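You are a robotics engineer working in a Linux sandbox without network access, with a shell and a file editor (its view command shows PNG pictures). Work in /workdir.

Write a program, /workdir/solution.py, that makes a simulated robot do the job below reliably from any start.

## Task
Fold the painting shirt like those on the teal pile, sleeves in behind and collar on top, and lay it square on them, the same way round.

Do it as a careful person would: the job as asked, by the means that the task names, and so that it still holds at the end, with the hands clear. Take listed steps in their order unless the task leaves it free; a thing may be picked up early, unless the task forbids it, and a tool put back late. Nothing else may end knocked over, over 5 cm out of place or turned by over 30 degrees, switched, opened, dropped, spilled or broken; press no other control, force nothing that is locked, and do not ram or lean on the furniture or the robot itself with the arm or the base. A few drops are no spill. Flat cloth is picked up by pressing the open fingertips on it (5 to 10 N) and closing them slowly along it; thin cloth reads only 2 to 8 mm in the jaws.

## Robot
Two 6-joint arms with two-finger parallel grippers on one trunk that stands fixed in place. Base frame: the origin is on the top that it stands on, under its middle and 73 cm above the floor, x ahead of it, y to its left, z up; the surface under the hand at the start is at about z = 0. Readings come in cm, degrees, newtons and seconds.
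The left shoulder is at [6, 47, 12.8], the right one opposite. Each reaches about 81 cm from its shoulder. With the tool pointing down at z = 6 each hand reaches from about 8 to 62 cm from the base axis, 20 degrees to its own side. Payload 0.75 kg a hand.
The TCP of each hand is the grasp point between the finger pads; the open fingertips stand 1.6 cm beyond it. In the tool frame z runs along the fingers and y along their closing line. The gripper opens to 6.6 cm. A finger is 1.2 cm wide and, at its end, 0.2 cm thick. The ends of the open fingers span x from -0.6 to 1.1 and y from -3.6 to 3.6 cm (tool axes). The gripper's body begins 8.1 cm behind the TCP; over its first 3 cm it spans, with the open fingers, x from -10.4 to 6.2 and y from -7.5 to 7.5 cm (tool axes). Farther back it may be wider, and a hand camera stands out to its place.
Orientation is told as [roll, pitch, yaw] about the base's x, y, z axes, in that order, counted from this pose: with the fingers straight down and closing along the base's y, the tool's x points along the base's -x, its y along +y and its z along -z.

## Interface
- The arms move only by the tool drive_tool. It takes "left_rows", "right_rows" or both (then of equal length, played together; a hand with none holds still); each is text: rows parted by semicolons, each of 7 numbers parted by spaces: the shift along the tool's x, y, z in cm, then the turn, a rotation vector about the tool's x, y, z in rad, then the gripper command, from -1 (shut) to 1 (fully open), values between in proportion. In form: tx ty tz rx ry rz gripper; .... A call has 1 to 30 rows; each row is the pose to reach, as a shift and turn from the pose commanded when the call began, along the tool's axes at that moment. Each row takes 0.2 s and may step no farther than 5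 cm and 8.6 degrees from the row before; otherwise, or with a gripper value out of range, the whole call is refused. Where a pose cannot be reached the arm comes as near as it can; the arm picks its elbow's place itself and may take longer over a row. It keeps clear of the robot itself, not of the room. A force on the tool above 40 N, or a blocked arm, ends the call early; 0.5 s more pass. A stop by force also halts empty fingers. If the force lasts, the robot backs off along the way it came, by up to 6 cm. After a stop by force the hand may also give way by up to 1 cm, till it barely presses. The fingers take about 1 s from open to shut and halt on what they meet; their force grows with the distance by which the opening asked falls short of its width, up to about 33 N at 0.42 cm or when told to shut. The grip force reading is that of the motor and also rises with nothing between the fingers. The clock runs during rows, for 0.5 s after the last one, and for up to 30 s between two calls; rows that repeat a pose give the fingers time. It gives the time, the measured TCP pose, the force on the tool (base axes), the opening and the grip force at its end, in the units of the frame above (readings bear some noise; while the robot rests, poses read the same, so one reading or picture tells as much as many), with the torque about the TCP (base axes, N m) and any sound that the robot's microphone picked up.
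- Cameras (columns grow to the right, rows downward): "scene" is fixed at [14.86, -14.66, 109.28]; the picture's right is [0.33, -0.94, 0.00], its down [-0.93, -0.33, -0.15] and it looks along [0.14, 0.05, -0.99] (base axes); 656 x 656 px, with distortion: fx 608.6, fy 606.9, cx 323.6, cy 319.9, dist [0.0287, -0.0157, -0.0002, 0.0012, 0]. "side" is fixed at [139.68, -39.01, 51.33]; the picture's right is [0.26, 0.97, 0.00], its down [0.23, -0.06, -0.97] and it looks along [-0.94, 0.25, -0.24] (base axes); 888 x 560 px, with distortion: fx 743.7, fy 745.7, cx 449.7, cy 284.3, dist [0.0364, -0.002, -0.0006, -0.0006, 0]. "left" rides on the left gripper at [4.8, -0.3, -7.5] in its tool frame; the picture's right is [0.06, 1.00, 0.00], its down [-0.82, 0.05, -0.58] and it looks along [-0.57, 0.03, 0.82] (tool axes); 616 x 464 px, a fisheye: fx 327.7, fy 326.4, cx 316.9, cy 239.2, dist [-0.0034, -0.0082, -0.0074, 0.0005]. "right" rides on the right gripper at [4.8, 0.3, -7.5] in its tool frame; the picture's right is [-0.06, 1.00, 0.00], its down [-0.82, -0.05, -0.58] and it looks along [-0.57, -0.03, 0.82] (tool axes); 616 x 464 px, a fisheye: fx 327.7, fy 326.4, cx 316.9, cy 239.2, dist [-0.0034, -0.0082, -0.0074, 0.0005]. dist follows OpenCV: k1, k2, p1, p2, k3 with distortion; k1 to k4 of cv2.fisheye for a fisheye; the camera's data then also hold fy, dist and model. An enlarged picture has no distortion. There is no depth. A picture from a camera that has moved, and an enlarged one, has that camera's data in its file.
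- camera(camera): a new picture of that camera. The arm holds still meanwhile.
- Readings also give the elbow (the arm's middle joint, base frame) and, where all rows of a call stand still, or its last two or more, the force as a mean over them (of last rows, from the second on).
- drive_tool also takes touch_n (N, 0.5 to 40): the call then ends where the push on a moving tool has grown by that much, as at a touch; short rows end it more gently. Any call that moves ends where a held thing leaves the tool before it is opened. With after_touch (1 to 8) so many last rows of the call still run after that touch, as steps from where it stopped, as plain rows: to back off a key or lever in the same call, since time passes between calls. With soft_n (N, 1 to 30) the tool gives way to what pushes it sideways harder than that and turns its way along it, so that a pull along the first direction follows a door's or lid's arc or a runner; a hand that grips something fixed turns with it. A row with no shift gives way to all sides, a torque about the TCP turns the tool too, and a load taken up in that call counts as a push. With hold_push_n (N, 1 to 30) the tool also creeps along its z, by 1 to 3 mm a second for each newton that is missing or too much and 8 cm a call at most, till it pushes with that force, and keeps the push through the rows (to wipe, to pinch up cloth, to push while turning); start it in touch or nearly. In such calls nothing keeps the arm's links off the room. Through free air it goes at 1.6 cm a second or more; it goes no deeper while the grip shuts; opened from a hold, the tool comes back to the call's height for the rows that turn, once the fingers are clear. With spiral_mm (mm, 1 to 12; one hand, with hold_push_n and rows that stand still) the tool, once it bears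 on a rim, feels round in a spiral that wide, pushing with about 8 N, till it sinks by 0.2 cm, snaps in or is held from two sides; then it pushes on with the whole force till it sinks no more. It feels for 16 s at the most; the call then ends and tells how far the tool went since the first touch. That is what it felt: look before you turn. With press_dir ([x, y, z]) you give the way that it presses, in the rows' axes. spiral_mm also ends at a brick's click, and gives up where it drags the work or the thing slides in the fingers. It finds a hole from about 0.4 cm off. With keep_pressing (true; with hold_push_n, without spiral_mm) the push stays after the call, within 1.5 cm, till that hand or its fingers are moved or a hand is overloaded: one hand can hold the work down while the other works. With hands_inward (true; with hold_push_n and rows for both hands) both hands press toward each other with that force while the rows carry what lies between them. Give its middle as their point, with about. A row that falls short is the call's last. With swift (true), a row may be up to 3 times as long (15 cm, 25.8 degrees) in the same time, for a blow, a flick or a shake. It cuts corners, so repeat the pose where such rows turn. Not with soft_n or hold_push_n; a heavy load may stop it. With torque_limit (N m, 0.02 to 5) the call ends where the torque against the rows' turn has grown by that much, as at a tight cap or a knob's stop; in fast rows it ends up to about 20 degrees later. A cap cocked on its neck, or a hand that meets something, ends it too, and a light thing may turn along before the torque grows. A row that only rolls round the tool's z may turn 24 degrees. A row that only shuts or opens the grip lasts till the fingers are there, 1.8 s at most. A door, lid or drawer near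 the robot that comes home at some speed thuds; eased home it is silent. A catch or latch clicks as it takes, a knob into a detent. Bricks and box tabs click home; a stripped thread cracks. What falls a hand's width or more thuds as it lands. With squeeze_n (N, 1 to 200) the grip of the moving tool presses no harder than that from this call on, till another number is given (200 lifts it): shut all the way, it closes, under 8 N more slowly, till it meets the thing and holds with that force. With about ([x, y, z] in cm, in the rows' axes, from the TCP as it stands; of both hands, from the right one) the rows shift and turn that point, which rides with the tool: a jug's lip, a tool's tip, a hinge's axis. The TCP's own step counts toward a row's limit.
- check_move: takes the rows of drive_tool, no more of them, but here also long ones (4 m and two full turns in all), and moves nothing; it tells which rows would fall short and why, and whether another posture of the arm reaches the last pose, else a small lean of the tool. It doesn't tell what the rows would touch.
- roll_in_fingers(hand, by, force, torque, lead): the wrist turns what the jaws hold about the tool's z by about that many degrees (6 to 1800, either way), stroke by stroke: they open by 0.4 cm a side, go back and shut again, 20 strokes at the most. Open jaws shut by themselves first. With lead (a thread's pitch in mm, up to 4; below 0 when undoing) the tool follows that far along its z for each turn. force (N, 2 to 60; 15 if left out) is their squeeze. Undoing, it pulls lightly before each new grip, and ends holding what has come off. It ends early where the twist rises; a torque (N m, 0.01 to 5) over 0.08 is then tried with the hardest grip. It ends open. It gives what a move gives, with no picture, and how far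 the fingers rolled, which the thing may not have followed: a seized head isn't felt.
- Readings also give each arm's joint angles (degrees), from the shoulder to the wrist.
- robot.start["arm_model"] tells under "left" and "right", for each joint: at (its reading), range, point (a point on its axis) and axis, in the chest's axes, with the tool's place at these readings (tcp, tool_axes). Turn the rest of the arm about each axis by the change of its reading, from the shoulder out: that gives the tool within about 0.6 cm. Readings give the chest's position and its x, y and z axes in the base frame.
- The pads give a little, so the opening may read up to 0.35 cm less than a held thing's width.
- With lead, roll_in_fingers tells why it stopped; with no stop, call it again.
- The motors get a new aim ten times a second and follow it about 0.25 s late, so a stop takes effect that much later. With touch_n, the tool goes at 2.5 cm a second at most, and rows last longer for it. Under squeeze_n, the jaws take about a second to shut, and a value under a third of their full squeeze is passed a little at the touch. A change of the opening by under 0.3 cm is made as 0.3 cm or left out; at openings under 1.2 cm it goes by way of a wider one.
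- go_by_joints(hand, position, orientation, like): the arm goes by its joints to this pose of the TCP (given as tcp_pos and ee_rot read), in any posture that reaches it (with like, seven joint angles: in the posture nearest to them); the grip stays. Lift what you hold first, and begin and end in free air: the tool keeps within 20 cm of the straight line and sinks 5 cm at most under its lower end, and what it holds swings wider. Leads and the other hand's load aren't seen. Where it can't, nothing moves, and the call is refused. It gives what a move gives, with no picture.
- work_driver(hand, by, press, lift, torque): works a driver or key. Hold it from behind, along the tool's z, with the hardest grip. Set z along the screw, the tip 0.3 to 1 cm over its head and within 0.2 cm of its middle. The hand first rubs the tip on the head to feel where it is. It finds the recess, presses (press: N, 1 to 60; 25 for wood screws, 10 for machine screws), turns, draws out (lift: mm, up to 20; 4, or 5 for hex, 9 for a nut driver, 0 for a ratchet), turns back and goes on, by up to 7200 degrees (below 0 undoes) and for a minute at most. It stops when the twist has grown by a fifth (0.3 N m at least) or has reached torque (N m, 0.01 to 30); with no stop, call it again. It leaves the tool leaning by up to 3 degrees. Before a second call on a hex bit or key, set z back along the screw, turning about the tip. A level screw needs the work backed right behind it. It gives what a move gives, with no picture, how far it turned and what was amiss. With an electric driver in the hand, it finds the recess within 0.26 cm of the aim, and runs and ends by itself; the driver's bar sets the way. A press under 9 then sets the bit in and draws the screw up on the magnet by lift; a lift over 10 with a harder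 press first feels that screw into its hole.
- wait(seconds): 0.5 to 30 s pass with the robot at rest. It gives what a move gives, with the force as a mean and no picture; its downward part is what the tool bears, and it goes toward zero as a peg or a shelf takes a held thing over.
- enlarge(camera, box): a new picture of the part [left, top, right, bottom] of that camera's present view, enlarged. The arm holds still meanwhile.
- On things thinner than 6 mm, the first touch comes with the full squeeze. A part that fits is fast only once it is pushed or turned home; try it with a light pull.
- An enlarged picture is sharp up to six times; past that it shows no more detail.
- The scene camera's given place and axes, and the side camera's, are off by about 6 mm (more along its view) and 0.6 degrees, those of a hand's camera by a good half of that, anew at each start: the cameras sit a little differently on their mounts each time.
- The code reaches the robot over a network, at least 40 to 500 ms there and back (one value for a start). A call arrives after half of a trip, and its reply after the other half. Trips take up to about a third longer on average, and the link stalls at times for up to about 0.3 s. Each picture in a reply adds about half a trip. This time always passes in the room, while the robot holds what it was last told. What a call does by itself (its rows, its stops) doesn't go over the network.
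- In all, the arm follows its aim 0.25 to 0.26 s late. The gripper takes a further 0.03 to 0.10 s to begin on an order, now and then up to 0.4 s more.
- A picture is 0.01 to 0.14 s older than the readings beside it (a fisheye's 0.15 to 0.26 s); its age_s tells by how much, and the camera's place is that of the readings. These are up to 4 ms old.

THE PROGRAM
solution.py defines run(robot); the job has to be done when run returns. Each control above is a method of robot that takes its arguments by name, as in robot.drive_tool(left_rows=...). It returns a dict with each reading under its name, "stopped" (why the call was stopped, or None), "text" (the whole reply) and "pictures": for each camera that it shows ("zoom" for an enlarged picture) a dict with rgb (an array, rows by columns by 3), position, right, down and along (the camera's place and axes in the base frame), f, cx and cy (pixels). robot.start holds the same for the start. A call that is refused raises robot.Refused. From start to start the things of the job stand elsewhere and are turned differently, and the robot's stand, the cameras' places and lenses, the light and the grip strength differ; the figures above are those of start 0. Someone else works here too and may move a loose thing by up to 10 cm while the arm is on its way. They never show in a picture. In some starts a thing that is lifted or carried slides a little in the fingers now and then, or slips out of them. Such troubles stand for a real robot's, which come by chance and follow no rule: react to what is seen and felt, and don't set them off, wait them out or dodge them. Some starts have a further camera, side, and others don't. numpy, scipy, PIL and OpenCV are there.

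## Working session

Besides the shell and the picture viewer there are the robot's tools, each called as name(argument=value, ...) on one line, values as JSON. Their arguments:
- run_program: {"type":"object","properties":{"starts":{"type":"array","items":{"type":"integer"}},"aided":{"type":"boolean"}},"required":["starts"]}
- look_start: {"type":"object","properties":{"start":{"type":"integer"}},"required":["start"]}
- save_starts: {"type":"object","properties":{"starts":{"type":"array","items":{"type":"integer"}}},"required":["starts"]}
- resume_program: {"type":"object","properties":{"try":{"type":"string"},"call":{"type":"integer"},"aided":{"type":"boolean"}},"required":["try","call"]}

Start 0 reads:
time: 0.0
left_tcp_pos: [25.63, 37.66, 34.15]
left_ee_rot: [0.2, 0.3, 0.0]
left_contact_force: [0.7, -0.4, 0.1]
left_torque: [0.01, 0.03, 0.0]
left_opening: 6.6
left_finger_force: 0.0
left_joint angles: [25.5, -22.4, 0.0, 90.3, 0.0, 112.5, 25.4]
left_elbow: [0.6, 49.6, 42.8]
right_tcp_pos: [39.58, -47.03, 20.46]
right_ee_rot: [-0.2, 0.6, 0.2]
right_contact_force: [0.6, 0.4, 0.1]
right_torque: [-0.01, 0.0, 0.0]
right_opening: 6.6
right_finger_force: 0.0
right_joint angles: [0.0, -3.9, 0.0, 99.1, -0.2, 85.5, -0.2]
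right_elbow: [9.92, -47.0, 43.11]
chest position: [-0.02, 0.01, 12.8]
chest axes: [[1.0, 0.0, 0.0], [0.0, 1.0, 0.0], [0.0, 0.0, 1.0]]
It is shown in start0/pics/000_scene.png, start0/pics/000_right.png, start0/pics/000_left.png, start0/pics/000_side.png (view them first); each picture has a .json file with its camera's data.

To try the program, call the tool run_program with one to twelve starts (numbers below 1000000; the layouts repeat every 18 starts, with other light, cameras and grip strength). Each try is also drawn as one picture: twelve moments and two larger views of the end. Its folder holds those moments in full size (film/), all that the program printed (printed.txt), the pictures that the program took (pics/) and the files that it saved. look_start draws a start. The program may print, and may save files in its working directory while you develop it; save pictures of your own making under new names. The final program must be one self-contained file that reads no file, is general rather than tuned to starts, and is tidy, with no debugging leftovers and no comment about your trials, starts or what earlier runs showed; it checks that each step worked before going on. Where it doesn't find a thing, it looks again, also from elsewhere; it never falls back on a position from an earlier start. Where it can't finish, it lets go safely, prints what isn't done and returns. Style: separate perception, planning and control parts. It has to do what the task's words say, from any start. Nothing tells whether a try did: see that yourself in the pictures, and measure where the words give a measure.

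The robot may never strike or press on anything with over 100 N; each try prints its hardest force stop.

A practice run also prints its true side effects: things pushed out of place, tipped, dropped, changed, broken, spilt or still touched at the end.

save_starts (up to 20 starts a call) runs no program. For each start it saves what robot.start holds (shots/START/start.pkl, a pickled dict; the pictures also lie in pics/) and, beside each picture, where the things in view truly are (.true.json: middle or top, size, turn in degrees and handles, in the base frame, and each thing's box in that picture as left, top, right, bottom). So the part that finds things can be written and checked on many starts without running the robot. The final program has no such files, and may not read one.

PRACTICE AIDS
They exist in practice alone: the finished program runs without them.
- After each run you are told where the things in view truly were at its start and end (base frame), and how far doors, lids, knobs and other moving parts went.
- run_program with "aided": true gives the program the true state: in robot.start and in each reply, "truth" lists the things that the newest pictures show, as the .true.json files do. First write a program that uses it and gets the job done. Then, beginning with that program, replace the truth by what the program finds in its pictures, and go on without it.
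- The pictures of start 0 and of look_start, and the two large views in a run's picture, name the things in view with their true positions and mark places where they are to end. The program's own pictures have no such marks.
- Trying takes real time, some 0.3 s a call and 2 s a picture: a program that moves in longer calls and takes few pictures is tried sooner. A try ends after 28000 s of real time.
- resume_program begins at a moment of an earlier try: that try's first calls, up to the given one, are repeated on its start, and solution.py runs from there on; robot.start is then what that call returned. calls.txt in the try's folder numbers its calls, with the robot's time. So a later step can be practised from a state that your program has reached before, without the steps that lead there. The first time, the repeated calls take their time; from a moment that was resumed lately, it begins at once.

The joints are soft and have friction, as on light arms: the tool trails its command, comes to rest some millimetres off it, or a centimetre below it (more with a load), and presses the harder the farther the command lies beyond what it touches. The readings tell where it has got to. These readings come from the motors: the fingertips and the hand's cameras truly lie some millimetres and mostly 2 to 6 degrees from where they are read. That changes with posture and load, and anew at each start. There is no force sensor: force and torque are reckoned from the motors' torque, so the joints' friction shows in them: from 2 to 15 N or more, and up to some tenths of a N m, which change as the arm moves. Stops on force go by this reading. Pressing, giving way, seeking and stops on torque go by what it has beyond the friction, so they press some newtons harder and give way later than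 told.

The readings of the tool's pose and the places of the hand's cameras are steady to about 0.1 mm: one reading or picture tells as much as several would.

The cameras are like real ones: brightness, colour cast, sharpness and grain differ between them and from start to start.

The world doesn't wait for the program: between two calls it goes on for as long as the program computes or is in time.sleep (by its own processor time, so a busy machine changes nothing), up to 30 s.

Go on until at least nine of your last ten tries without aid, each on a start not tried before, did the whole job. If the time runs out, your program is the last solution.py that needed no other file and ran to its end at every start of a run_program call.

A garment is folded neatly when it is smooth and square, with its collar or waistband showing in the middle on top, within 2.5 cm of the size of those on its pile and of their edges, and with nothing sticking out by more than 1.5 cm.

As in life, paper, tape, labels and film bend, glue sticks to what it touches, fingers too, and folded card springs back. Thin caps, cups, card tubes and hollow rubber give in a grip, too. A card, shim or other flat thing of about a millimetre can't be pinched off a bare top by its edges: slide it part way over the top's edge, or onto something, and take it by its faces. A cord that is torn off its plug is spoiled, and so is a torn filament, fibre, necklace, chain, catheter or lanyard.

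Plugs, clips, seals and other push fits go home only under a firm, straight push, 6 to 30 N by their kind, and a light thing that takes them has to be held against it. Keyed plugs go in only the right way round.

```bash
cd /workdir && ls -laR . | head -50 && cat start0/pics/*.json; nproc; free -g; python3 -V; pip list 2>/dev/null
```

```text
.:
total 16
drwxr-xr-x  4 agent agent 4096 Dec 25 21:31 .
drwxr-xr-x 22 root  root  4096 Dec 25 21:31 ..
drwxr-xr-x  2 agent agent 4096 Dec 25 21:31 pics
drwxr-xr-x  3 agent agent 4096 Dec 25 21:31 start0

./pics:
total 8
drwxr-xr-x 2 agent agent 4096 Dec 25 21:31 .
drwxr-xr-x 4 agent agent 4096 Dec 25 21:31 ..

./start0:
total 12
drwxr-xr-x 3 agent agent 4096 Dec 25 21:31 .
drwxr-xr-x 4 agent agent 4096 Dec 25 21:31 ..
drwxr-xr-x 2 agent agent 4096 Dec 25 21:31 pics

./start0/pics:
total 1996
drwxr-xr-x 2 agent agent   4096 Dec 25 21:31 .
drwxr-xr-x 3 agent agent   4096 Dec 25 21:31 ..
-rw-r--r-- 1 agent agent    273 Jan  1  1970 000_left.json
-rw-r--r-- 1 agent agent 362104 Jan  1  1970 000_left.png
-rw-r--r-- 1 agent agent    275 Jan  1  1970 000_right.json
-rw-r--r-- 1 agent agent 357936 Jan  1  1970 000_right.png
-rw-r--r-- 1 agent agent    275 Jan  1  1970 000_scene.json
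-rw-r--r-- 1 agent agent 629956 Jan  1  1970 000_scene.png
-rw-r--r-- 1 agent agent    273 Jan  1  1970 000_side.json
-rw-r--r-- 1 agent agent 662615 Jan  1  1970 000_side.png
{"position": [20.84, 37.28, 41.64], "right": [-0.0591, 0.9982, 0.0043], "down": [0.8192, 0.0461, 0.5717], "along": [0.5705, 0.0374, -0.8205], "f": 327.7, "cx": 316.9, "cy": 239.2, "fy": 326.4, "dist": [-0.0034, -0.0082, -0.0074, 0.0005], "model": "fisheye", "age_s": 0.165}{"position": [34.84, -46.79, 27.92], "right": [0.0565, 0.9984, -0.0027], "down": [0.8229, -0.045, 0.5664], "along": [0.5653, -0.0342, -0.8242], "f": 327.7, "cx": 316.9, "cy": 239.2, "fy": 326.4, "dist": [-0.0034, -0.0082, -0.0074, 0.0005], "model": "fisheye", "age_s": 0.181}{"position": [14.86, -14.66, 109.28], "right": [0.3308, -0.9437, 0.0], "down": [-0.9327, -0.3269, -0.1526], "along": [0.144, 0.0505, -0.9883], "f": 608.6, "cx": 323.6, "cy": 319.9, "fy": 606.9, "dist": [0.0287, -0.0157, -0.0002, 0.0012, 0], "model": "radial", "age_s": 0.019}{"position": [139.68, -39.01, 51.33], "right": [0.2616, 0.9652, 0.0], "down": [0.2309, -0.0626, -0.971], "along": [-0.9371, 0.254, -0.2392], "f": 743.7, "cx": 449.7, "cy": 284.3, "fy": 745.7, "dist": [0.0364, -0.002, -0.0006, -0.0006, 0], "model": "radial", "age_s": 0.022}2
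               total        used        free      shared  buff/cache   available
Mem:               3           0           3           0           0           3
Swap:              0           0           0
Python 3.13.15
```

View /workdir/start0/pics/000_scene.png

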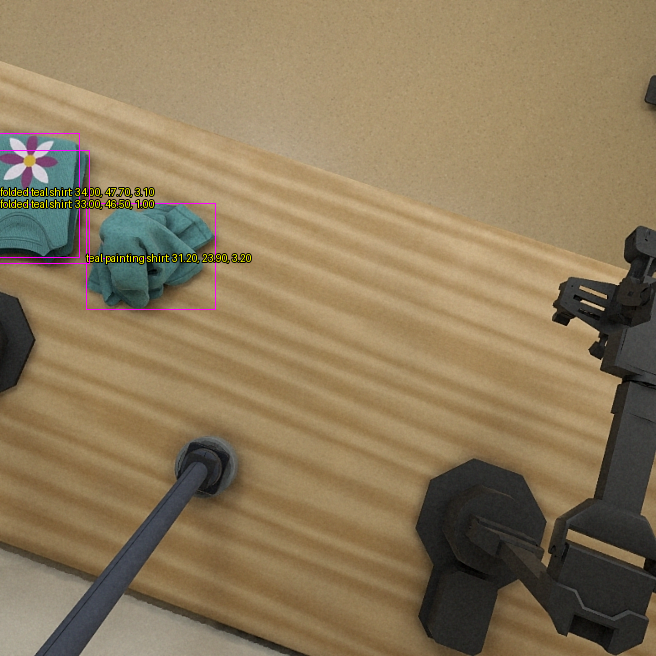

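View /workdir/start0/pics/000_side.png

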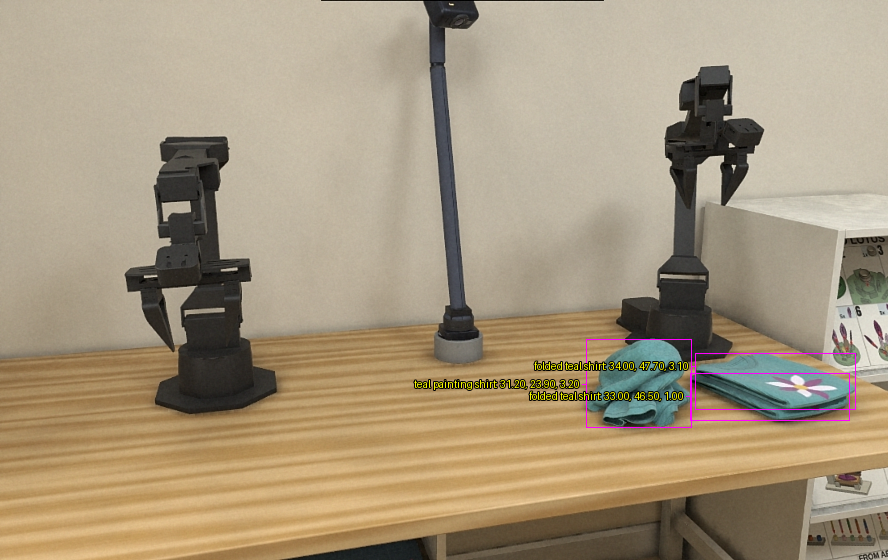

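View /workdir/start0/pics/000_left.png

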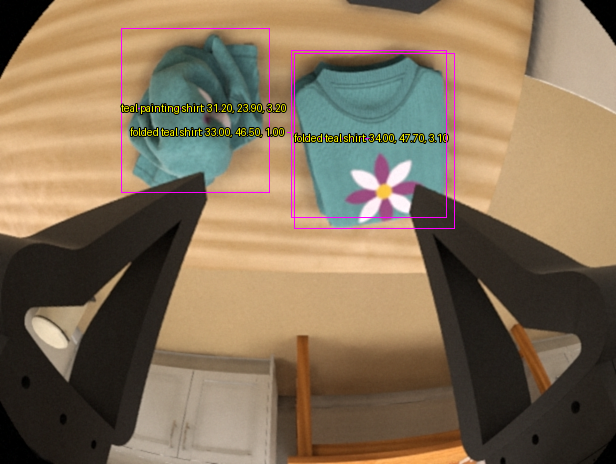

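View /workdir/start0/pics/000_right.png

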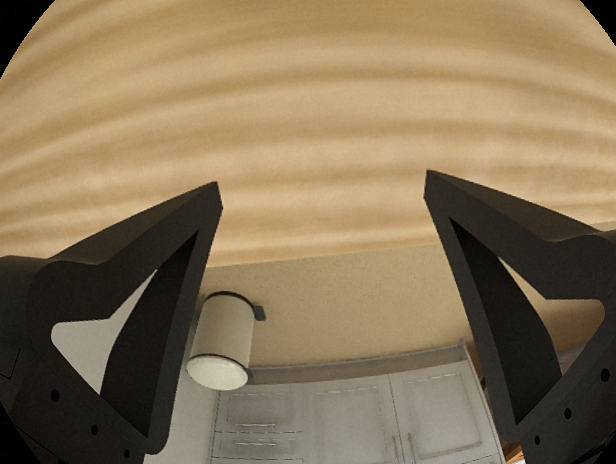

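save_starts(starts=[0,1,2,3,4,5,6,7,8,9,10,11,12,13,14,15,16,17])

```text
shots/0: start.pkl, pics/000_scene.true.json, pics/000_right.true.json, pics/000_left.true.json, pics/000_side.true.json
shots/1: start.pkl, pics/000_scene.true.json, pics/000_right.true.json, pics/000_left.true.json, pics/000_side.true.json
shots/2: start.pkl, pics/000_scene.true.json, pics/000_right.true.json, pics/000_left.true.json, pics/000_side.true.json
shots/3: start.pkl, pics/000_scene.true.json, pics/000_right.true.json, pics/000_left.true.json, pics/000_side.true.json
shots/4: start.pkl, pics/000_scene.true.json, pics/000_right.true.json, pics/000_left.true.json, pics/000_side.true.json
shots/5: start.pkl, pics/000_scene.true.json, pics/000_right.true.json, pics/000_left.true.json, pics/000_side.true.json
shots/6: start.pkl, pics/000_scene.true.json, pics/000_right.true.json, pics/000_left.true.json, pics/000_side.true.json
shots/7: start.pkl, pics/000_scene.true.json, pics/000_right.true.json, pics/000_left.true.json, pics/000_side.true.json
shots/8: start.pkl, pics/000_scene.true.json, pics/000_right.true.json, pics/000_left.true.json, pics/000_side.true.json
shots/9: start.pkl, pics/000_scene.true.json, pics/000_right.true.json, pics/000_left.true.json, pics/000_side.true.json
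shots/10: start.pkl, pics/000_scene.true.json, pics/000_right.true.json, pics/000_left.true.json, pics/000_side.true.json
shots/11: start.pkl, pics/000_scene.true.json, pics/000_right.true.json, pics/000_left.true.json, pics/000_side.true.json
shots/12: start.pkl, pics/000_scene.true.json, pics/000_right.true.json, pics/000_left.true.json, pics/000_side.true.json
shots/13: start.pkl, pics/000_scene.true.json, pics/000_right.true.json, pics/000_left.true.json, pics/000_side.true.json
shots/14: start.pkl, pics/000_scene.true.json, pics/000_right.true.json, pics/000_left.true.json, pics/000_side.true.json
shots/15: start.pkl, pics/000_scene.true.json, pics/000_right.true.json, pics/000_left.true.json, pics/000_side.true.json
shots/16: start.pkl, pics/000_scene.true.json, pics/000_right.true.json, pics/000_left.true.json, pics/000_side.true.json
shots/17: start.pkl, pics/000_scene.true.json, pics/000_right.true.json, pics/000_left.true.json, pics/000_side.true.json
```

```bash
cd /workdir && cat shots/0/pics/000_scene.true.json; echo; cat shots/0/pics/000_left.true.json; echo; python3 -c "
import pickle,numpy as np
s=pickle.load(open('shots/0/start.pkl','rb'))
for k,v in s.items():
    if k=='pictures':
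        for c,p in v.items(): print(c,{a:(b if a!='rgb' else b.shape) for a,b in p.items()})
    else: print(k,':',v)
"
mkdir -p dev; cat > dev/mont.py <<'E'
import sys,cv2,numpy as np
def mont(ims,cols,w=None,labels=None):
    out=[]
    for i,im in enumerate(ims):
        if isinstance(im,str): im=cv2.imread(im)
        if w: im=cv2.resize(im,(w,int(im.shape[0]*w/im.shape[1])),interpolation=cv2.INTER_AREA)
        im=im.copy()
        if labels: cv2.putText(im,str(labels[i]),(4,16),0,0.5,(0,0,255),2)
        out.append(im)
    H=max(i.shape[0] for i in out);W=max(i.shape[1] for i in out)
    rows=(len(out)+cols-1)//cols
    M=np.zeros((rows*H,cols*W,3),np.uint8)
    for i,im in enumerate(out):
        M[i//cols*H:i//cols*H+im.shape[0],i%cols*W:i%cols*W+im.shape[1]]=im
    return M
if __name__=='__main__':
    import os
    fs=sys.argv[4:]
    cv2.imwrite(sys.argv[1],mont(fs,int(sys.argv[2]),int(sys.argv[3]),['/'.join(f.split('/')[-3:])[-30:] for f in fs]))
E
python3 dev/mont.py dev/m1.png 3 500 shots/{0..8}/pics/000_scene.png;python3 dev/mont.py dev/m2.png 3 500 shots/{9..17}/pics/000_scene.png
for i in {0..17}; do echo $i; python3 -c "
import json;print(json.load(open('shots/$i/pics/000_side.true.json')))"; done
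```

```text
{"time_s": 0.0, "things": [{"name": "teal painting shirt", "centre": [31.2, 23.9, 3.2], "corners": [[41.8, 21.7, 0.2], [22.1, 32.0, 0.4], [20.2, 26.7, 0.4], [38.4, 13.4, 0.8]], "top_z": 11.1, "own_corners": [[23.6, 21.7, 0.1], [30.5, 24.1, 0.1], [38.2, 15.3, 0.1], [24.2, 30.2, 0.1]], "lies_open": 0.2, "neck": [39.9, 23.5, 0.5], "box": [86, 203, 215, 309]}, {"name": "folded teal shirt", "centre": [34.0, 47.7, 3.1], "size": [18.9, 22.9, 2.1], "yaw": 104.0, "tilt": 0, "foot_top_z": [2.1, 4.2], "box": [-17, 133, 79, 257]}, {"name": "folded teal shirt", "centre": [33.0, 46.5, 1.0], "size": [18.9, 22.9, 2.1], "yaw": 101.0, "tilt": 0, "foot_top_z": [-0.2, 2.2], "box": [-10, 150, 89, 263]}]}
{"time_s": 0.0, "things": [{"name": "teal painting shirt", "centre": [31.2, 23.9, 3.2], "corners": [[41.8, 21.7, 0.2], [22.1, 32.0, 0.4], [20.2, 26.7, 0.4], [38.4, 13.4, 0.8]], "top_z": 11.1, "own_corners": [[23.6, 21.7, 0.1], [30.5, 24.1, 0.1], [38.2, 15.3, 0.1], [24.2, 30.2, 0.1]], "lies_open": 0.2, "neck": [39.9, 23.5, 0.5], "box": [121, 28, 269, 192]}, {"name": "folded teal shirt", "centre": [34.0, 47.7, 3.1], "size": [18.9, 22.9, 2.1], "yaw": 104.0, "tilt": 0, "foot_top_z": [2.1, 4.2], "box": [294, 53, 454, 228]}, {"name": "folded teal shirt", "centre": [33.0, 46.5, 1.0], "size": [18.9, 22.9, 2.1], "yaw": 101.0, "tilt": 0, "foot_top_z": [-0.2, 2.2], "box": [291, 50, 446, 217]}]}
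stopped : None
text : time: 0.0
left_tcp_pos: [25.63, 37.66, 34.15]
left_ee_rot: [0.2, 0.3, 0.0]
left_contact_force: [0.7, -0.4, 0.1]
left_torque: [0.01, 0.03, 0.0]
left_opening: 6.6
left_finger_force: 0.0
left_joint angles: [25.5, -22.4, 0.0, 90.3, 0.0, 112.5, 25.4]
left_elbow: [0.6, 49.6, 42.8]
right_tcp_pos: [39.58, -47.03, 20.46]
right_ee_rot: [-0.2, 0.6, 0.2]
right_contact_force: [0.6, 0.4, 0.1]
right_torque: [-0.01, 0.0, 0.0]
right_opening: 6.6
right_finger_force: 0.0
right_joint angles: [0.0, -3.9, 0.0, 99.1, -0.2, 85.5, -0.2]
right_elbow: [9.92, -47.0, 43.11]
chest position: [-0.02, 0.01, 12.8]
chest axes: [[1.0, 0.0, 0.0], [0.0, 1.0, 0.0], [0.0, 0.0, 1.0]]
time : 0.0
left_tcp_pos : [25.63, 37.66, 34.15]
left_ee_rot : [0.2, 0.3, 0.0]
left_contact_force : [0.7, -0.4, 0.1]
left_torque : [0.01, 0.03, 0.0]
left_opening : 6.6
left_finger_force : 0.0
left_joint angles : [25.5, -22.4, 0.0, 90.3, 0.0, 112.5, 25.4]
left_elbow : [0.6, 49.6, 42.8]
right_tcp_pos : [39.58, -47.03, 20.46]
right_ee_rot : [-0.2, 0.6, 0.2]
right_contact_force : [0.6, 0.4, 0.1]
right_torque : [-0.01, 0.0, 0.0]
right_opening : 6.6
right_finger_force : 0.0
right_joint angles : [0.0, -3.9, 0.0, 99.1, -0.2, 85.5, -0.2]
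right_elbow : [9.92, -47.0, 43.11]
chest position : [-0.02, 0.01, 12.8]
chest axes : [[1.0, 0.0, 0.0], [0.0, 1.0, 0.0], [0.0, 0.0, 1.0]]
scene {'position': array([ 14.86, -14.66, 109.28]), 'right': array([ 0.3308, -0.9437,  0.    ]), 'down': array([-0.9327, -0.3269, -0.1526]), 'along': array([ 0.144 ,  0.0505, -0.9883]), 'f': 608.6, 'cx': 323.6, 'cy': 319.9, 'fy': 606.9, 'dist': array([ 0.0287, -0.0157, -0.0002,  0.0012,  0.    ]), 'model': 'radial', 'age_s': 0.019, 'rgb': (656, 656, 3)}
right {'position': array([ 34.84, -46.79,  27.92]), 'right': array([ 0.0565,  0.9984, -0.0027]), 'down': array([ 0.8229, -0.045 ,  0.5664]), 'along': array([ 0.5653, -0.0342, -0.8242]), 'f': 327.7, 'cx': 316.9, 'cy': 239.2, 'fy': 326.4, 'dist': array([-0.0034, -0.0082, -0.0074,  0.0005]), 'model': 'fisheye', 'age_s': 0.181, 'rgb': (464, 616, 3)}
left {'position': array([20.84, 37.28, 41.64]), 'right': array([-0.0591,  0.9982,  0.0043]), 'down': array([0.8192, 0.0461, 0.5717]), 'along': array([ 0.5705,  0.0374, -0.8205]), 'f': 327.7, 'cx': 316.9, 'cy': 239.2, 'fy': 326.4, 'dist': array([-0.0034, -0.0082, -0.0074,  0.0005]), 'model': 'fisheye', 'age_s': 0.165, 'rgb': (464, 616, 3)}
side {'position': array([139.68, -39.01,  51.33]), 'right': array([0.2616, 0.9652, 0.    ]), 'down': array([ 0.2309, -0.0626, -0.971 ]), 'along': array([-0.9371,  0.254 , -0.2392]), 'f': 743.7, 'cx': 449.7, 'cy': 284.3, 'fy': 745.7, 'dist': array([ 0.0364, -0.002 , -0.0006, -0.0006,  0.    ]), 'model': 'radial', 'age_s': 0.022, 'rgb': (560, 888, 3)}
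arm_model : {'left': {'at': [25.49, -22.41, 0.0, 90.26, -0.03, 112.5, 25.44], 'range': [[-175.0, 175.0], [-104.0, 70.0], [0.0, 0.0], [2.0, 178.0], [-175.0, 175.0], [-105.0, 126.0], [-175.0, 175.0]], 'point': [[6.0, 47.0, -4.8], [6.0, 47.0, 0.0], [6.0, 47.0, 0.0], [0.64, 49.55, 30.01], [17.36, 41.58, 37.55], [25.72, 37.59, 41.32], [25.67, 37.63, 30.85]], 'axis': [[0.0, 0.0, -1.0], [0.4304, 0.9026, 0.0], [0.0, 0.0, 0.0], [0.4304, 0.9026, 0.0], [-0.836, 0.3986, -0.3771], [0.4302, 0.9027, 0.0005], [0.0052, -0.003, 1.0]], 'slides': [False, False, False, False, False, False, False], 'tcp': [25.63, 37.66, 21.35], 'tool_axes': [[-1.0, 0.0, 0.0044], [0.0, 1.0, 0.003], [-0.0044, 0.003, -1.0]]}, 'right': {'at': [0.04, -3.9, 0.0, 99.08, -0.17, 85.45, -0.23], 'range': [[-175.0, 175.0], [-104.0, 70.0], [0.0, 0.0], [2.0, 178.0], [-175.0, 175.0], [-105.0, 126.0], [-175.0, 175.0]], 'point': [[6.0, -47.0, -4.8], [6.0, -47.0, 0.0], [6.0, -47.0, 0.0], [9.9, -47.0, 30.34], [29.82, -46.99, 28.53], [39.78, -46.98, 27.63], [39.66, -47.01, 17.16]], 'axis': [[0.0, 0.0, 1.0], [-0.0006, 1.0, 0.0], [0.0, 0.0, 0.0], [-0.0006, 1.0, 0.0], [0.9959, 0.0006, -0.0902], [-0.0009, 1.0, -0.0029], [-0.011, -0.0029, -0.9999]], 'slides': [False, False, False, False, False, False, False], 'tcp': [39.57, -47.04, 7.66], 'tool_axes': [[-0.9999, -0.004, 0.0102], [-0.0041, 1.0, -0.0029], [-0.0102, -0.0029, -0.9999]]}}
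0
{'time_s': 0.0, 'things': [{'name': 'teal painting shirt', 'centre': [31.2, 23.9, 3.2], 'corners': [[41.8, 21.7, 0.2], [22.1, 32.0, 0.4], [20.2, 26.7, 0.4], [38.4, 13.4, 0.8]], 'top_z': 11.1, 'own_corners': [[23.6, 21.7, 0.1], [30.5, 24.1, 0.1], [38.2, 15.3, 0.1], [24.2, 30.2, 0.1]], 'lies_open': 0.2, 'neck': [39.9, 23.5, 0.5], 'box': [586, 339, 691, 427]}, {'name': 'folded teal shirt', 'centre': [34.0, 47.7, 3.1], 'size': [18.9, 22.9, 2.1], 'yaw': 104.0, 'tilt': 0, 'foot_top_z': [2.1, 4.2], 'box': [695, 353, 855, 409]}, {'name': 'folded teal shirt', 'centre': [33.0, 46.5, 1.0], 'size': [18.9, 22.9, 2.1], 'yaw': 101.0, 'tilt': 0, 'foot_top_z': [-0.2, 2.2], 'box': [690, 373, 849, 420]}]}
1
{'time_s': 0.0, 'things': [{'name': 'teal painting shirt', 'centre': [30.0, 26.1, 3.2], 'corners': [[39.9, 21.8, 0.2], [22.8, 36.0, 0.4], [19.9, 31.1, 0.4], [34.9, 14.4, 0.8]], 'top_z': 11.1, 'own_corners': [[22.1, 25.6, 0.1], [29.3, 26.5, 0.1], [35.0, 16.3, 0.1], [24.4, 33.8, 0.1]], 'lies_open': 0.2, 'neck': [38.4, 23.9, 0.5], 'box': [592, 316, 708, 427]}, {'name': 'folded teal shirt', 'centre': [30.8, 48.1, 3.1], 'size': [18.9, 22.9, 2.1], 'yaw': 82.0, 'tilt': 0, 'foot_top_z': [2.1, 4.2], 'box': [686, 310, 840, 376]}, {'name': 'folded teal shirt', 'centre': [29.8, 48.5, 1.0], 'size': [18.9, 22.9, 2.1], 'yaw': 79.0, 'tilt': 0, 'foot_top_z': [-0.2, 2.2], 'box': [701, 350, 831, 388]}]}
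2
{'time_s': 0.0, 'things': [{'name': 'teal painting shirt', 'centre': [16.0, 6.2, 3.2], 'corners': [[26.5, 3.4, 0.2], [7.5, 14.8, 0.3], [5.3, 9.6, 0.4], [22.6, -4.7, 0.8]], 'top_z': 11.1, 'own_corners': [[8.3, 4.5, 0.1], [15.3, 6.4, 0.1], [22.5, -2.8, 0.1], [9.4, 12.9, 0.1]], 'lies_open': 0.2, 'neck': [24.7, 5.3, 0.5], 'box': [389, 349, 549, 442]}, {'name': 'folded teal shirt', 'centre': [31.0, 43.1, 3.1], 'size': [18.9, 22.9, 2.1], 'yaw': 78.0, 'tilt': 0, 'foot_top_z': [2.1, 4.2], 'box': [598, 449, 848, 571]}, {'name': 'folded teal shirt', 'centre': [30.0, 43.3, 1.0], 'size': [18.9, 22.9, 2.1], 'yaw': 75.0, 'tilt': 0, 'foot_top_z': [-0.2, 2.2], 'box': [593, 513, 844, 571]}]}
3
{'time_s': 0.0, 'things': [{'name': 'teal painting shirt', 'centre': [25.5, 18.0, 3.2], 'corners': [[34.3, 11.7, 0.2], [20.5, 29.1, 0.4], [16.6, 24.9, 0.4], [27.8, 5.5, 0.8]], 'top_z': 11.1, 'own_corners': [[17.6, 19.1, 0.1], [24.9, 18.4, 0.1], [28.4, 7.3, 0.1], [21.6, 26.6, 0.1]], 'lies_open': 0.21, 'neck': [33.2, 14.1, 0.5], 'box': [599, 361, 759, 481]}, {'name': 'folded teal shirt', 'centre': [39.3, 34.9, 3.1], 'size': [18.9, 22.9, 2.1], 'yaw': 84.0, 'tilt': 0, 'foot_top_z': [2.1, 4.2], 'box': [765, 413, 901, 496]}, {'name': 'folded teal shirt', 'centre': [38.3, 35.2, 1.0], 'size': [18.9, 22.9, 2.1], 'yaw': 81.0, 'tilt': 0, 'foot_top_z': [-0.2, 2.2], 'box': [758, 433, 901, 513]}]}
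4
{'time_s': 0.0, 'things': [{'name': 'teal painting shirt', 'centre': [21.5, 17.4, 3.2], 'corners': [[30.9, 12.0, 0.2], [15.4, 28.0, 0.4], [12.0, 23.5, 0.4], [25.1, 5.2, 0.8]], 'top_z': 11.1, 'own_corners': [[13.6, 17.7, 0.1], [20.9, 17.8, 0.1], [25.4, 7.1, 0.1], [16.8, 25.6, 0.1]], 'lies_open': 0.2, 'neck': [29.6, 14.3, 0.5], 'box': [547, 358, 684, 465]}, {'name': 'folded teal shirt', 'centre': [31.0, 38.4, 3.1], 'size': [18.9, 22.9, 2.1], 'yaw': 88.0, 'tilt': 0, 'foot_top_z': [2.1, 4.2], 'box': [687, 388, 893, 449]}, {'name': 'folded teal shirt', 'centre': [30.0, 38.3, 1.0], 'size': [18.9, 22.9, 2.1], 'yaw': 85.0, 'tilt': 0, 'foot_top_z': [-0.2, 2.2], 'box': [681, 411, 885, 464]}]}
5
{'time_s': 0.0, 'things': [{'name': 'teal painting shirt', 'centre': [32.0, 9.0, 3.2], 'corners': [[41.8, 4.2, 0.2], [25.3, 19.2, 0.4], [22.1, 14.5, 0.4], [36.4, -2.9, 0.8]], 'top_z': 11.1, 'own_corners': [[24.1, 8.9, 0.1], [31.4, 9.4, 0.1], [36.6, -1.0, 0.1], [26.8, 16.9, 0.1]], 'lies_open': 0.2, 'neck': [40.3, 6.4, 0.5], 'box': [481, 340, 588, 427]}, {'name': 'folded teal shirt', 'centre': [28.5, 34.7, 3.1], 'size': [18.9, 22.9, 2.1], 'yaw': 80.0, 'tilt': 0, 'foot_top_z': [2.1, 4.2], 'box': [571, 340, 703, 382]}, {'name': 'folded teal shirt', 'centre': [27.5, 35.0, 1.0], 'size': [18.9, 22.9, 2.1], 'yaw': 77.0, 'tilt': 0, 'foot_top_z': [-0.2, 2.2], 'box': [575, 356, 697, 392]}]}
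6
{'time_s': 0.0, 'things': [{'name': 'teal painting shirt', 'centre': [27.3, 27.1, 3.2], 'corners': [[34.7, 19.1, 0.2], [24.8, 39.1, 0.3], [20.1, 35.8, 0.4], [27.0, 14.4, 0.8]], 'top_z': 11.1, 'own_corners': [[19.9, 29.9, 0.1], [26.9, 27.7, 0.1], [27.9, 16.1, 0.1], [25.4, 36.4, 0.1]], 'lies_open': 0.2, 'neck': [34.1, 21.7, 0.5], 'box': [487, 361, 672, 476]}, {'name': 'folded teal shirt', 'centre': [41.0, 52.1, 3.1], 'size': [18.9, 22.9, 2.1], 'yaw': 99.0, 'tilt': 0, 'foot_top_z': [2.1, 4.2], 'box': [680, 477, 881, 572]}, {'name': 'folded teal shirt', 'centre': [39.9, 51.0, 1.0], 'size': [18.9, 22.9, 2.1], 'yaw': 96.0, 'tilt': 0, 'foot_top_z': [-0.2, 2.2], 'box': [669, 488, 681, 569]}]}
7
{'time_s': 0.0, 'things': [{'name': 'teal painting shirt', 'centre': [34.7, 10.2, 3.2], 'corners': [[41.9, 2.2, 0.2], [32.2, 22.2, 0.3], [27.5, 19.0, 0.4], [34.2, -2.5, 0.8]], 'top_z': 11.1, 'own_corners': [[27.2, 13.0, 0.1], [34.2, 10.8, 0.1], [35.2, -0.8, 0.1], [32.8, 19.5, 0.1]], 'lies_open': 0.2, 'neck': [41.4, 4.7, 0.5], 'box': [198, 423, 483, 569]}, {'name': 'folded teal shirt', 'centre': [32.5, 35.8, 3.1], 'size': [18.9, 22.9, 2.1], 'yaw': 82.0, 'tilt': 0, 'foot_top_z': [2.1, 4.2], 'box': [530, 430, 766, 569]}, {'name': 'folded teal shirt', 'centre': [31.5, 36.2, 1.0], 'size': [18.9, 22.9, 2.1], 'yaw': 79.0, 'tilt': 0, 'foot_top_z': [-0.2, 2.2], 'box': [519, 449, 550, 568]}]}
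8
{'time_s': 0.0, 'things': [{'name': 'teal painting shirt', 'centre': [22.6, 19.9, 3.2], 'corners': [[32.6, 15.7, 0.2], [15.3, 29.8, 0.3], [12.4, 24.9, 0.4], [27.6, 8.2, 0.8]], 'top_z': 11.1, 'own_corners': [[14.7, 19.4, 0.1], [21.9, 20.3, 0.1], [27.7, 10.2, 0.1], [17.0, 27.5, 0.1]], 'lies_open': 0.2, 'neck': [31.0, 17.8, 0.5], 'box': [522, 356, 665, 456]}, {'name': 'folded teal shirt', 'centre': [38.3, 40.7, 3.1], 'size': [18.9, 22.9, 2.1], 'yaw': 94.0, 'tilt': 0, 'foot_top_z': [2.1, 4.2], 'box': [695, 429, 905, 529]}, {'name': 'folded teal shirt', 'centre': [37.1, 40.1, 1.0], 'size': [18.9, 22.9, 2.1], 'yaw': 91.0, 'tilt': 0, 'foot_top_z': [-0.2, 2.2], 'box': [690, 441, 905, 545]}]}
9
{'time_s': 0.0, 'things': [{'name': 'teal painting shirt', 'centre': [27.6, 25.2, 3.2], 'corners': [[38.0, 22.2, 0.2], [19.1, 34.0, 0.3], [16.9, 28.8, 0.4], [34.0, 14.2, 0.8]], 'top_z': 11.1, 'own_corners': [[19.8, 23.6, 0.1], [26.8, 25.4, 0.1], [33.9, 16.1, 0.1], [21.0, 32.0, 0.1]], 'lies_open': 0.2, 'neck': [36.2, 24.1, 0.5], 'box': [461, 392, 715, 550]}, {'name': 'folded teal shirt', 'centre': [38.9, 50.9, 3.1], 'size': [18.9, 22.9, 2.1], 'yaw': 66.0, 'tilt': 0, 'foot_top_z': [2.1, 4.2]}, {'name': 'folded teal shirt', 'centre': [38.0, 50.5, 1.0], 'size': [18.9, 22.9, 2.1], 'yaw': 63.0, 'tilt': 0, 'foot_top_z': [-0.2, 2.2]}]}
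10
{'time_s': 0.0, 'things': [{'name': 'teal painting shirt', 'centre': [19.6, 10.9, 3.2], 'corners': [[26.7, 2.8, 0.2], [17.2, 22.9, 0.4], [12.5, 19.7, 0.4], [19.0, -1.8, 0.8]], 'top_z': 11.1, 'own_corners': [[12.2, 13.8, 0.1], [19.1, 11.5, 0.1], [19.9, -0.1, 0.1], [17.8, 20.2, 0.1]], 'lies_open': 0.21, 'neck': [26.2, 5.4, 0.5], 'box': [437, 363, 618, 483]}, {'name': 'folded teal shirt', 'centre': [32.5, 46.0, 3.1], 'size': [18.9, 22.9, 2.1], 'yaw': 92.0, 'tilt': 0, 'foot_top_z': [2.1, 4.2], 'box': [684, 528, 814, 570]}, {'name': 'folded teal shirt', 'centre': [31.5, 45.6, 1.0], 'size': [18.9, 22.9, 2.1], 'yaw': 89.0, 'tilt': 0, 'foot_top_z': [-0.2, 2.2]}]}
11
{'time_s': 0.0, 'things': [{'name': 'teal painting shirt', 'centre': [23.2, 17.7, 3.2], 'corners': [[31.7, 11.0, 0.2], [18.9, 29.1, 0.3], [14.7, 25.2, 0.4], [24.9, 5.1, 0.8]], 'top_z': 11.1, 'own_corners': [[15.4, 19.3, 0.1], [22.7, 18.2, 0.1], [25.5, 6.9, 0.1], [19.8, 26.6, 0.1]], 'lies_open': 0.2, 'neck': [30.8, 13.4, 0.5], 'box': [312, 396, 556, 550]}, {'name': 'folded teal shirt', 'centre': [32.1, 39.4, 3.1], 'size': [18.9, 22.9, 2.1], 'yaw': 110.0, 'tilt': 0, 'foot_top_z': [2.1, 4.2], 'box': [516, 507, 744, 569]}, {'name': 'folded teal shirt', 'centre': [31.2, 38.5, 1.0], 'size': [18.9, 22.9, 2.1], 'yaw': 107.0, 'tilt': 0, 'foot_top_z': [-0.2, 2.2], 'box': [512, 529, 520, 568]}]}
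12
{'time_s': 0.0, 'things': [{'name': 'teal painting shirt', 'centre': [28.2, 23.0, 3.2], 'corners': [[37.4, 17.2, 0.2], [22.6, 33.8, 0.3], [18.9, 29.4, 0.4], [31.3, 10.6, 0.8]], 'top_z': 11.1, 'own_corners': [[20.3, 23.6, 0.1], [27.6, 23.4, 0.1], [31.7, 12.5, 0.1], [23.9, 31.4, 0.1]], 'lies_open': 0.21, 'neck': [36.2, 19.6, 0.5], 'box': [475, 400, 718, 554]}, {'name': 'folded teal shirt', 'centre': [33.6, 43.0, 3.1], 'size': [18.9, 22.9, 2.1], 'yaw': 65.0, 'tilt': 0, 'foot_top_z': [2.1, 4.2], 'box': [609, 507, 857, 570]}, {'name': 'folded teal shirt', 'centre': [32.7, 42.5, 1.0], 'size': [18.9, 22.9, 2.1], 'yaw': 63.0, 'tilt': 0, 'foot_top_z': [-0.2, 2.2]}]}
13
{'time_s': 0.0, 'things': [{'name': 'teal painting shirt', 'centre': [21.2, 13.4, 3.2], 'corners': [[31.6, 10.3, 0.2], [12.9, 22.3, 0.4], [10.5, 17.1, 0.4], [27.4, 2.3, 0.8]], 'top_z': 11.1, 'own_corners': [[13.4, 11.9, 0.1], [20.5, 13.6, 0.1], [27.3, 4.2, 0.1], [14.8, 20.3, 0.1]], 'lies_open': 0.2, 'neck': [29.8, 12.2, 0.5], 'box': [474, 341, 585, 422]}, {'name': 'folded teal shirt', 'centre': [30.4, 40.1, 3.1], 'size': [18.9, 22.9, 2.1], 'yaw': 82.0, 'tilt': 0, 'foot_top_z': [2.1, 4.2], 'box': [639, 381, 773, 431]}, {'name': 'folded teal shirt', 'centre': [29.4, 40.5, 1.0], 'size': [18.9, 22.9, 2.1], 'yaw': 79.0, 'tilt': 0, 'foot_top_z': [-0.2, 2.2], 'box': [636, 390, 765, 443]}]}
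14
{'time_s': 0.0, 'things': [{'name': 'teal painting shirt', 'centre': [30.6, 12.6, 3.2], 'corners': [[39.0, 5.7, 0.2], [26.6, 24.1, 0.3], [22.3, 20.3, 0.4], [32.0, 0.0, 0.8]], 'top_z': 11.1, 'own_corners': [[22.9, 14.4, 0.1], [30.1, 13.1, 0.1], [32.7, 1.8, 0.1], [27.5, 21.5, 0.1]], 'lies_open': 0.21, 'neck': [38.1, 8.1, 0.5], 'box': [415, 365, 591, 472]}, {'name': 'folded teal shirt', 'centre': [34.8, 39.1, 3.1], 'size': [18.9, 22.9, 2.1], 'yaw': 104.0, 'tilt': 0, 'foot_top_z': [2.1, 4.2], 'box': [621, 429, 819, 571]}, {'name': 'folded teal shirt', 'centre': [33.8, 37.8, 1.0], 'size': [18.9, 22.9, 2.1], 'yaw': 101.0, 'tilt': 0, 'foot_top_z': [-0.2, 2.2], 'box': [617, 441, 750, 570]}]}
15
{'time_s': 0.0, 'things': [{'name': 'teal painting shirt', 'centre': [32.7, 15.9, 3.2], 'corners': [[42.0, 10.3, 0.2], [26.9, 26.6, 0.3], [23.3, 22.2, 0.4], [36.0, 3.6, 0.8]], 'top_z': 11.1, 'own_corners': [[24.8, 16.4, 0.1], [32.1, 16.3, 0.1], [36.4, 5.5, 0.1], [28.2, 24.2, 0.1]], 'lies_open': 0.21, 'neck': [40.8, 12.6, 0.5], 'box': [233, 410, 531, 569]}, {'name': 'folded teal shirt', 'centre': [34.2, 38.3, 3.1], 'size': [18.9, 22.9, 2.1], 'yaw': 68.0, 'tilt': 0, 'foot_top_z': [2.1, 4.2], 'box': [516, 472, 844, 570]}, {'name': 'folded teal shirt', 'centre': [33.3, 37.8, 1.0], 'size': [18.9, 22.9, 2.1], 'yaw': 65.0, 'tilt': 0, 'foot_top_z': [-0.2, 2.2]}]}
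16
{'time_s': 0.0, 'things': [{'name': 'teal painting shirt', 'centre': [16.4, 21.5, 3.2], 'corners': [[26.7, 18.0, 0.2], [8.4, 30.7, 0.3], [5.9, 25.5, 0.4], [22.3, 10.2, 0.8]], 'top_z': 11.1, 'own_corners': [[8.6, 20.2, 0.1], [15.7, 21.8, 0.1], [22.3, 12.1, 0.1], [10.2, 28.6, 0.1]], 'lies_open': 0.21, 'neck': [25.0, 20.0, 0.5], 'box': [454, 235, 560, 341]}, {'name': 'folded teal shirt', 'centre': [31.2, 40.7, 3.1], 'size': [18.9, 22.9, 2.1], 'yaw': 94.0, 'tilt': 0, 'foot_top_z': [2.1, 4.2], 'box': [573, 241, 725, 308]}, {'name': 'folded teal shirt', 'centre': [30.0, 40.1, 1.0], 'size': [18.9, 22.9, 2.1], 'yaw': 91.0, 'tilt': 0, 'foot_top_z': [-0.2, 2.2], 'box': [567, 275, 720, 321]}]}
17
{'time_s': 0.0, 'things': [{'name': 'teal painting shirt', 'centre': [24.3, 17.4, 3.2], 'corners': [[34.3, 13.1, 0.2], [17.1, 27.3, 0.3], [14.1, 22.4, 0.4], [29.2, 5.7, 0.8]], 'top_z': 11.1, 'own_corners': [[16.4, 16.9, 0.1], [23.6, 17.8, 0.1], [29.3, 7.6, 0.1], [18.7, 25.1, 0.1]], 'lies_open': 0.2, 'neck': [32.7, 15.3, 0.5], 'box': [499, 346, 626, 440]}, {'name': 'folded teal shirt', 'centre': [35.6, 45.5, 3.1], 'size': [18.9, 22.9, 2.1], 'yaw': 89.0, 'tilt': 0, 'foot_top_z': [2.1, 4.2], 'box': [693, 393, 894, 469]}, {'name': 'folded teal shirt', 'centre': [34.6, 45.3, 1.0], 'size': [18.9, 22.9, 2.1], 'yaw': 86.0, 'tilt': 0, 'foot_top_z': [-0.2, 2.2], 'box': [688, 404, 881, 481]}]}
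```

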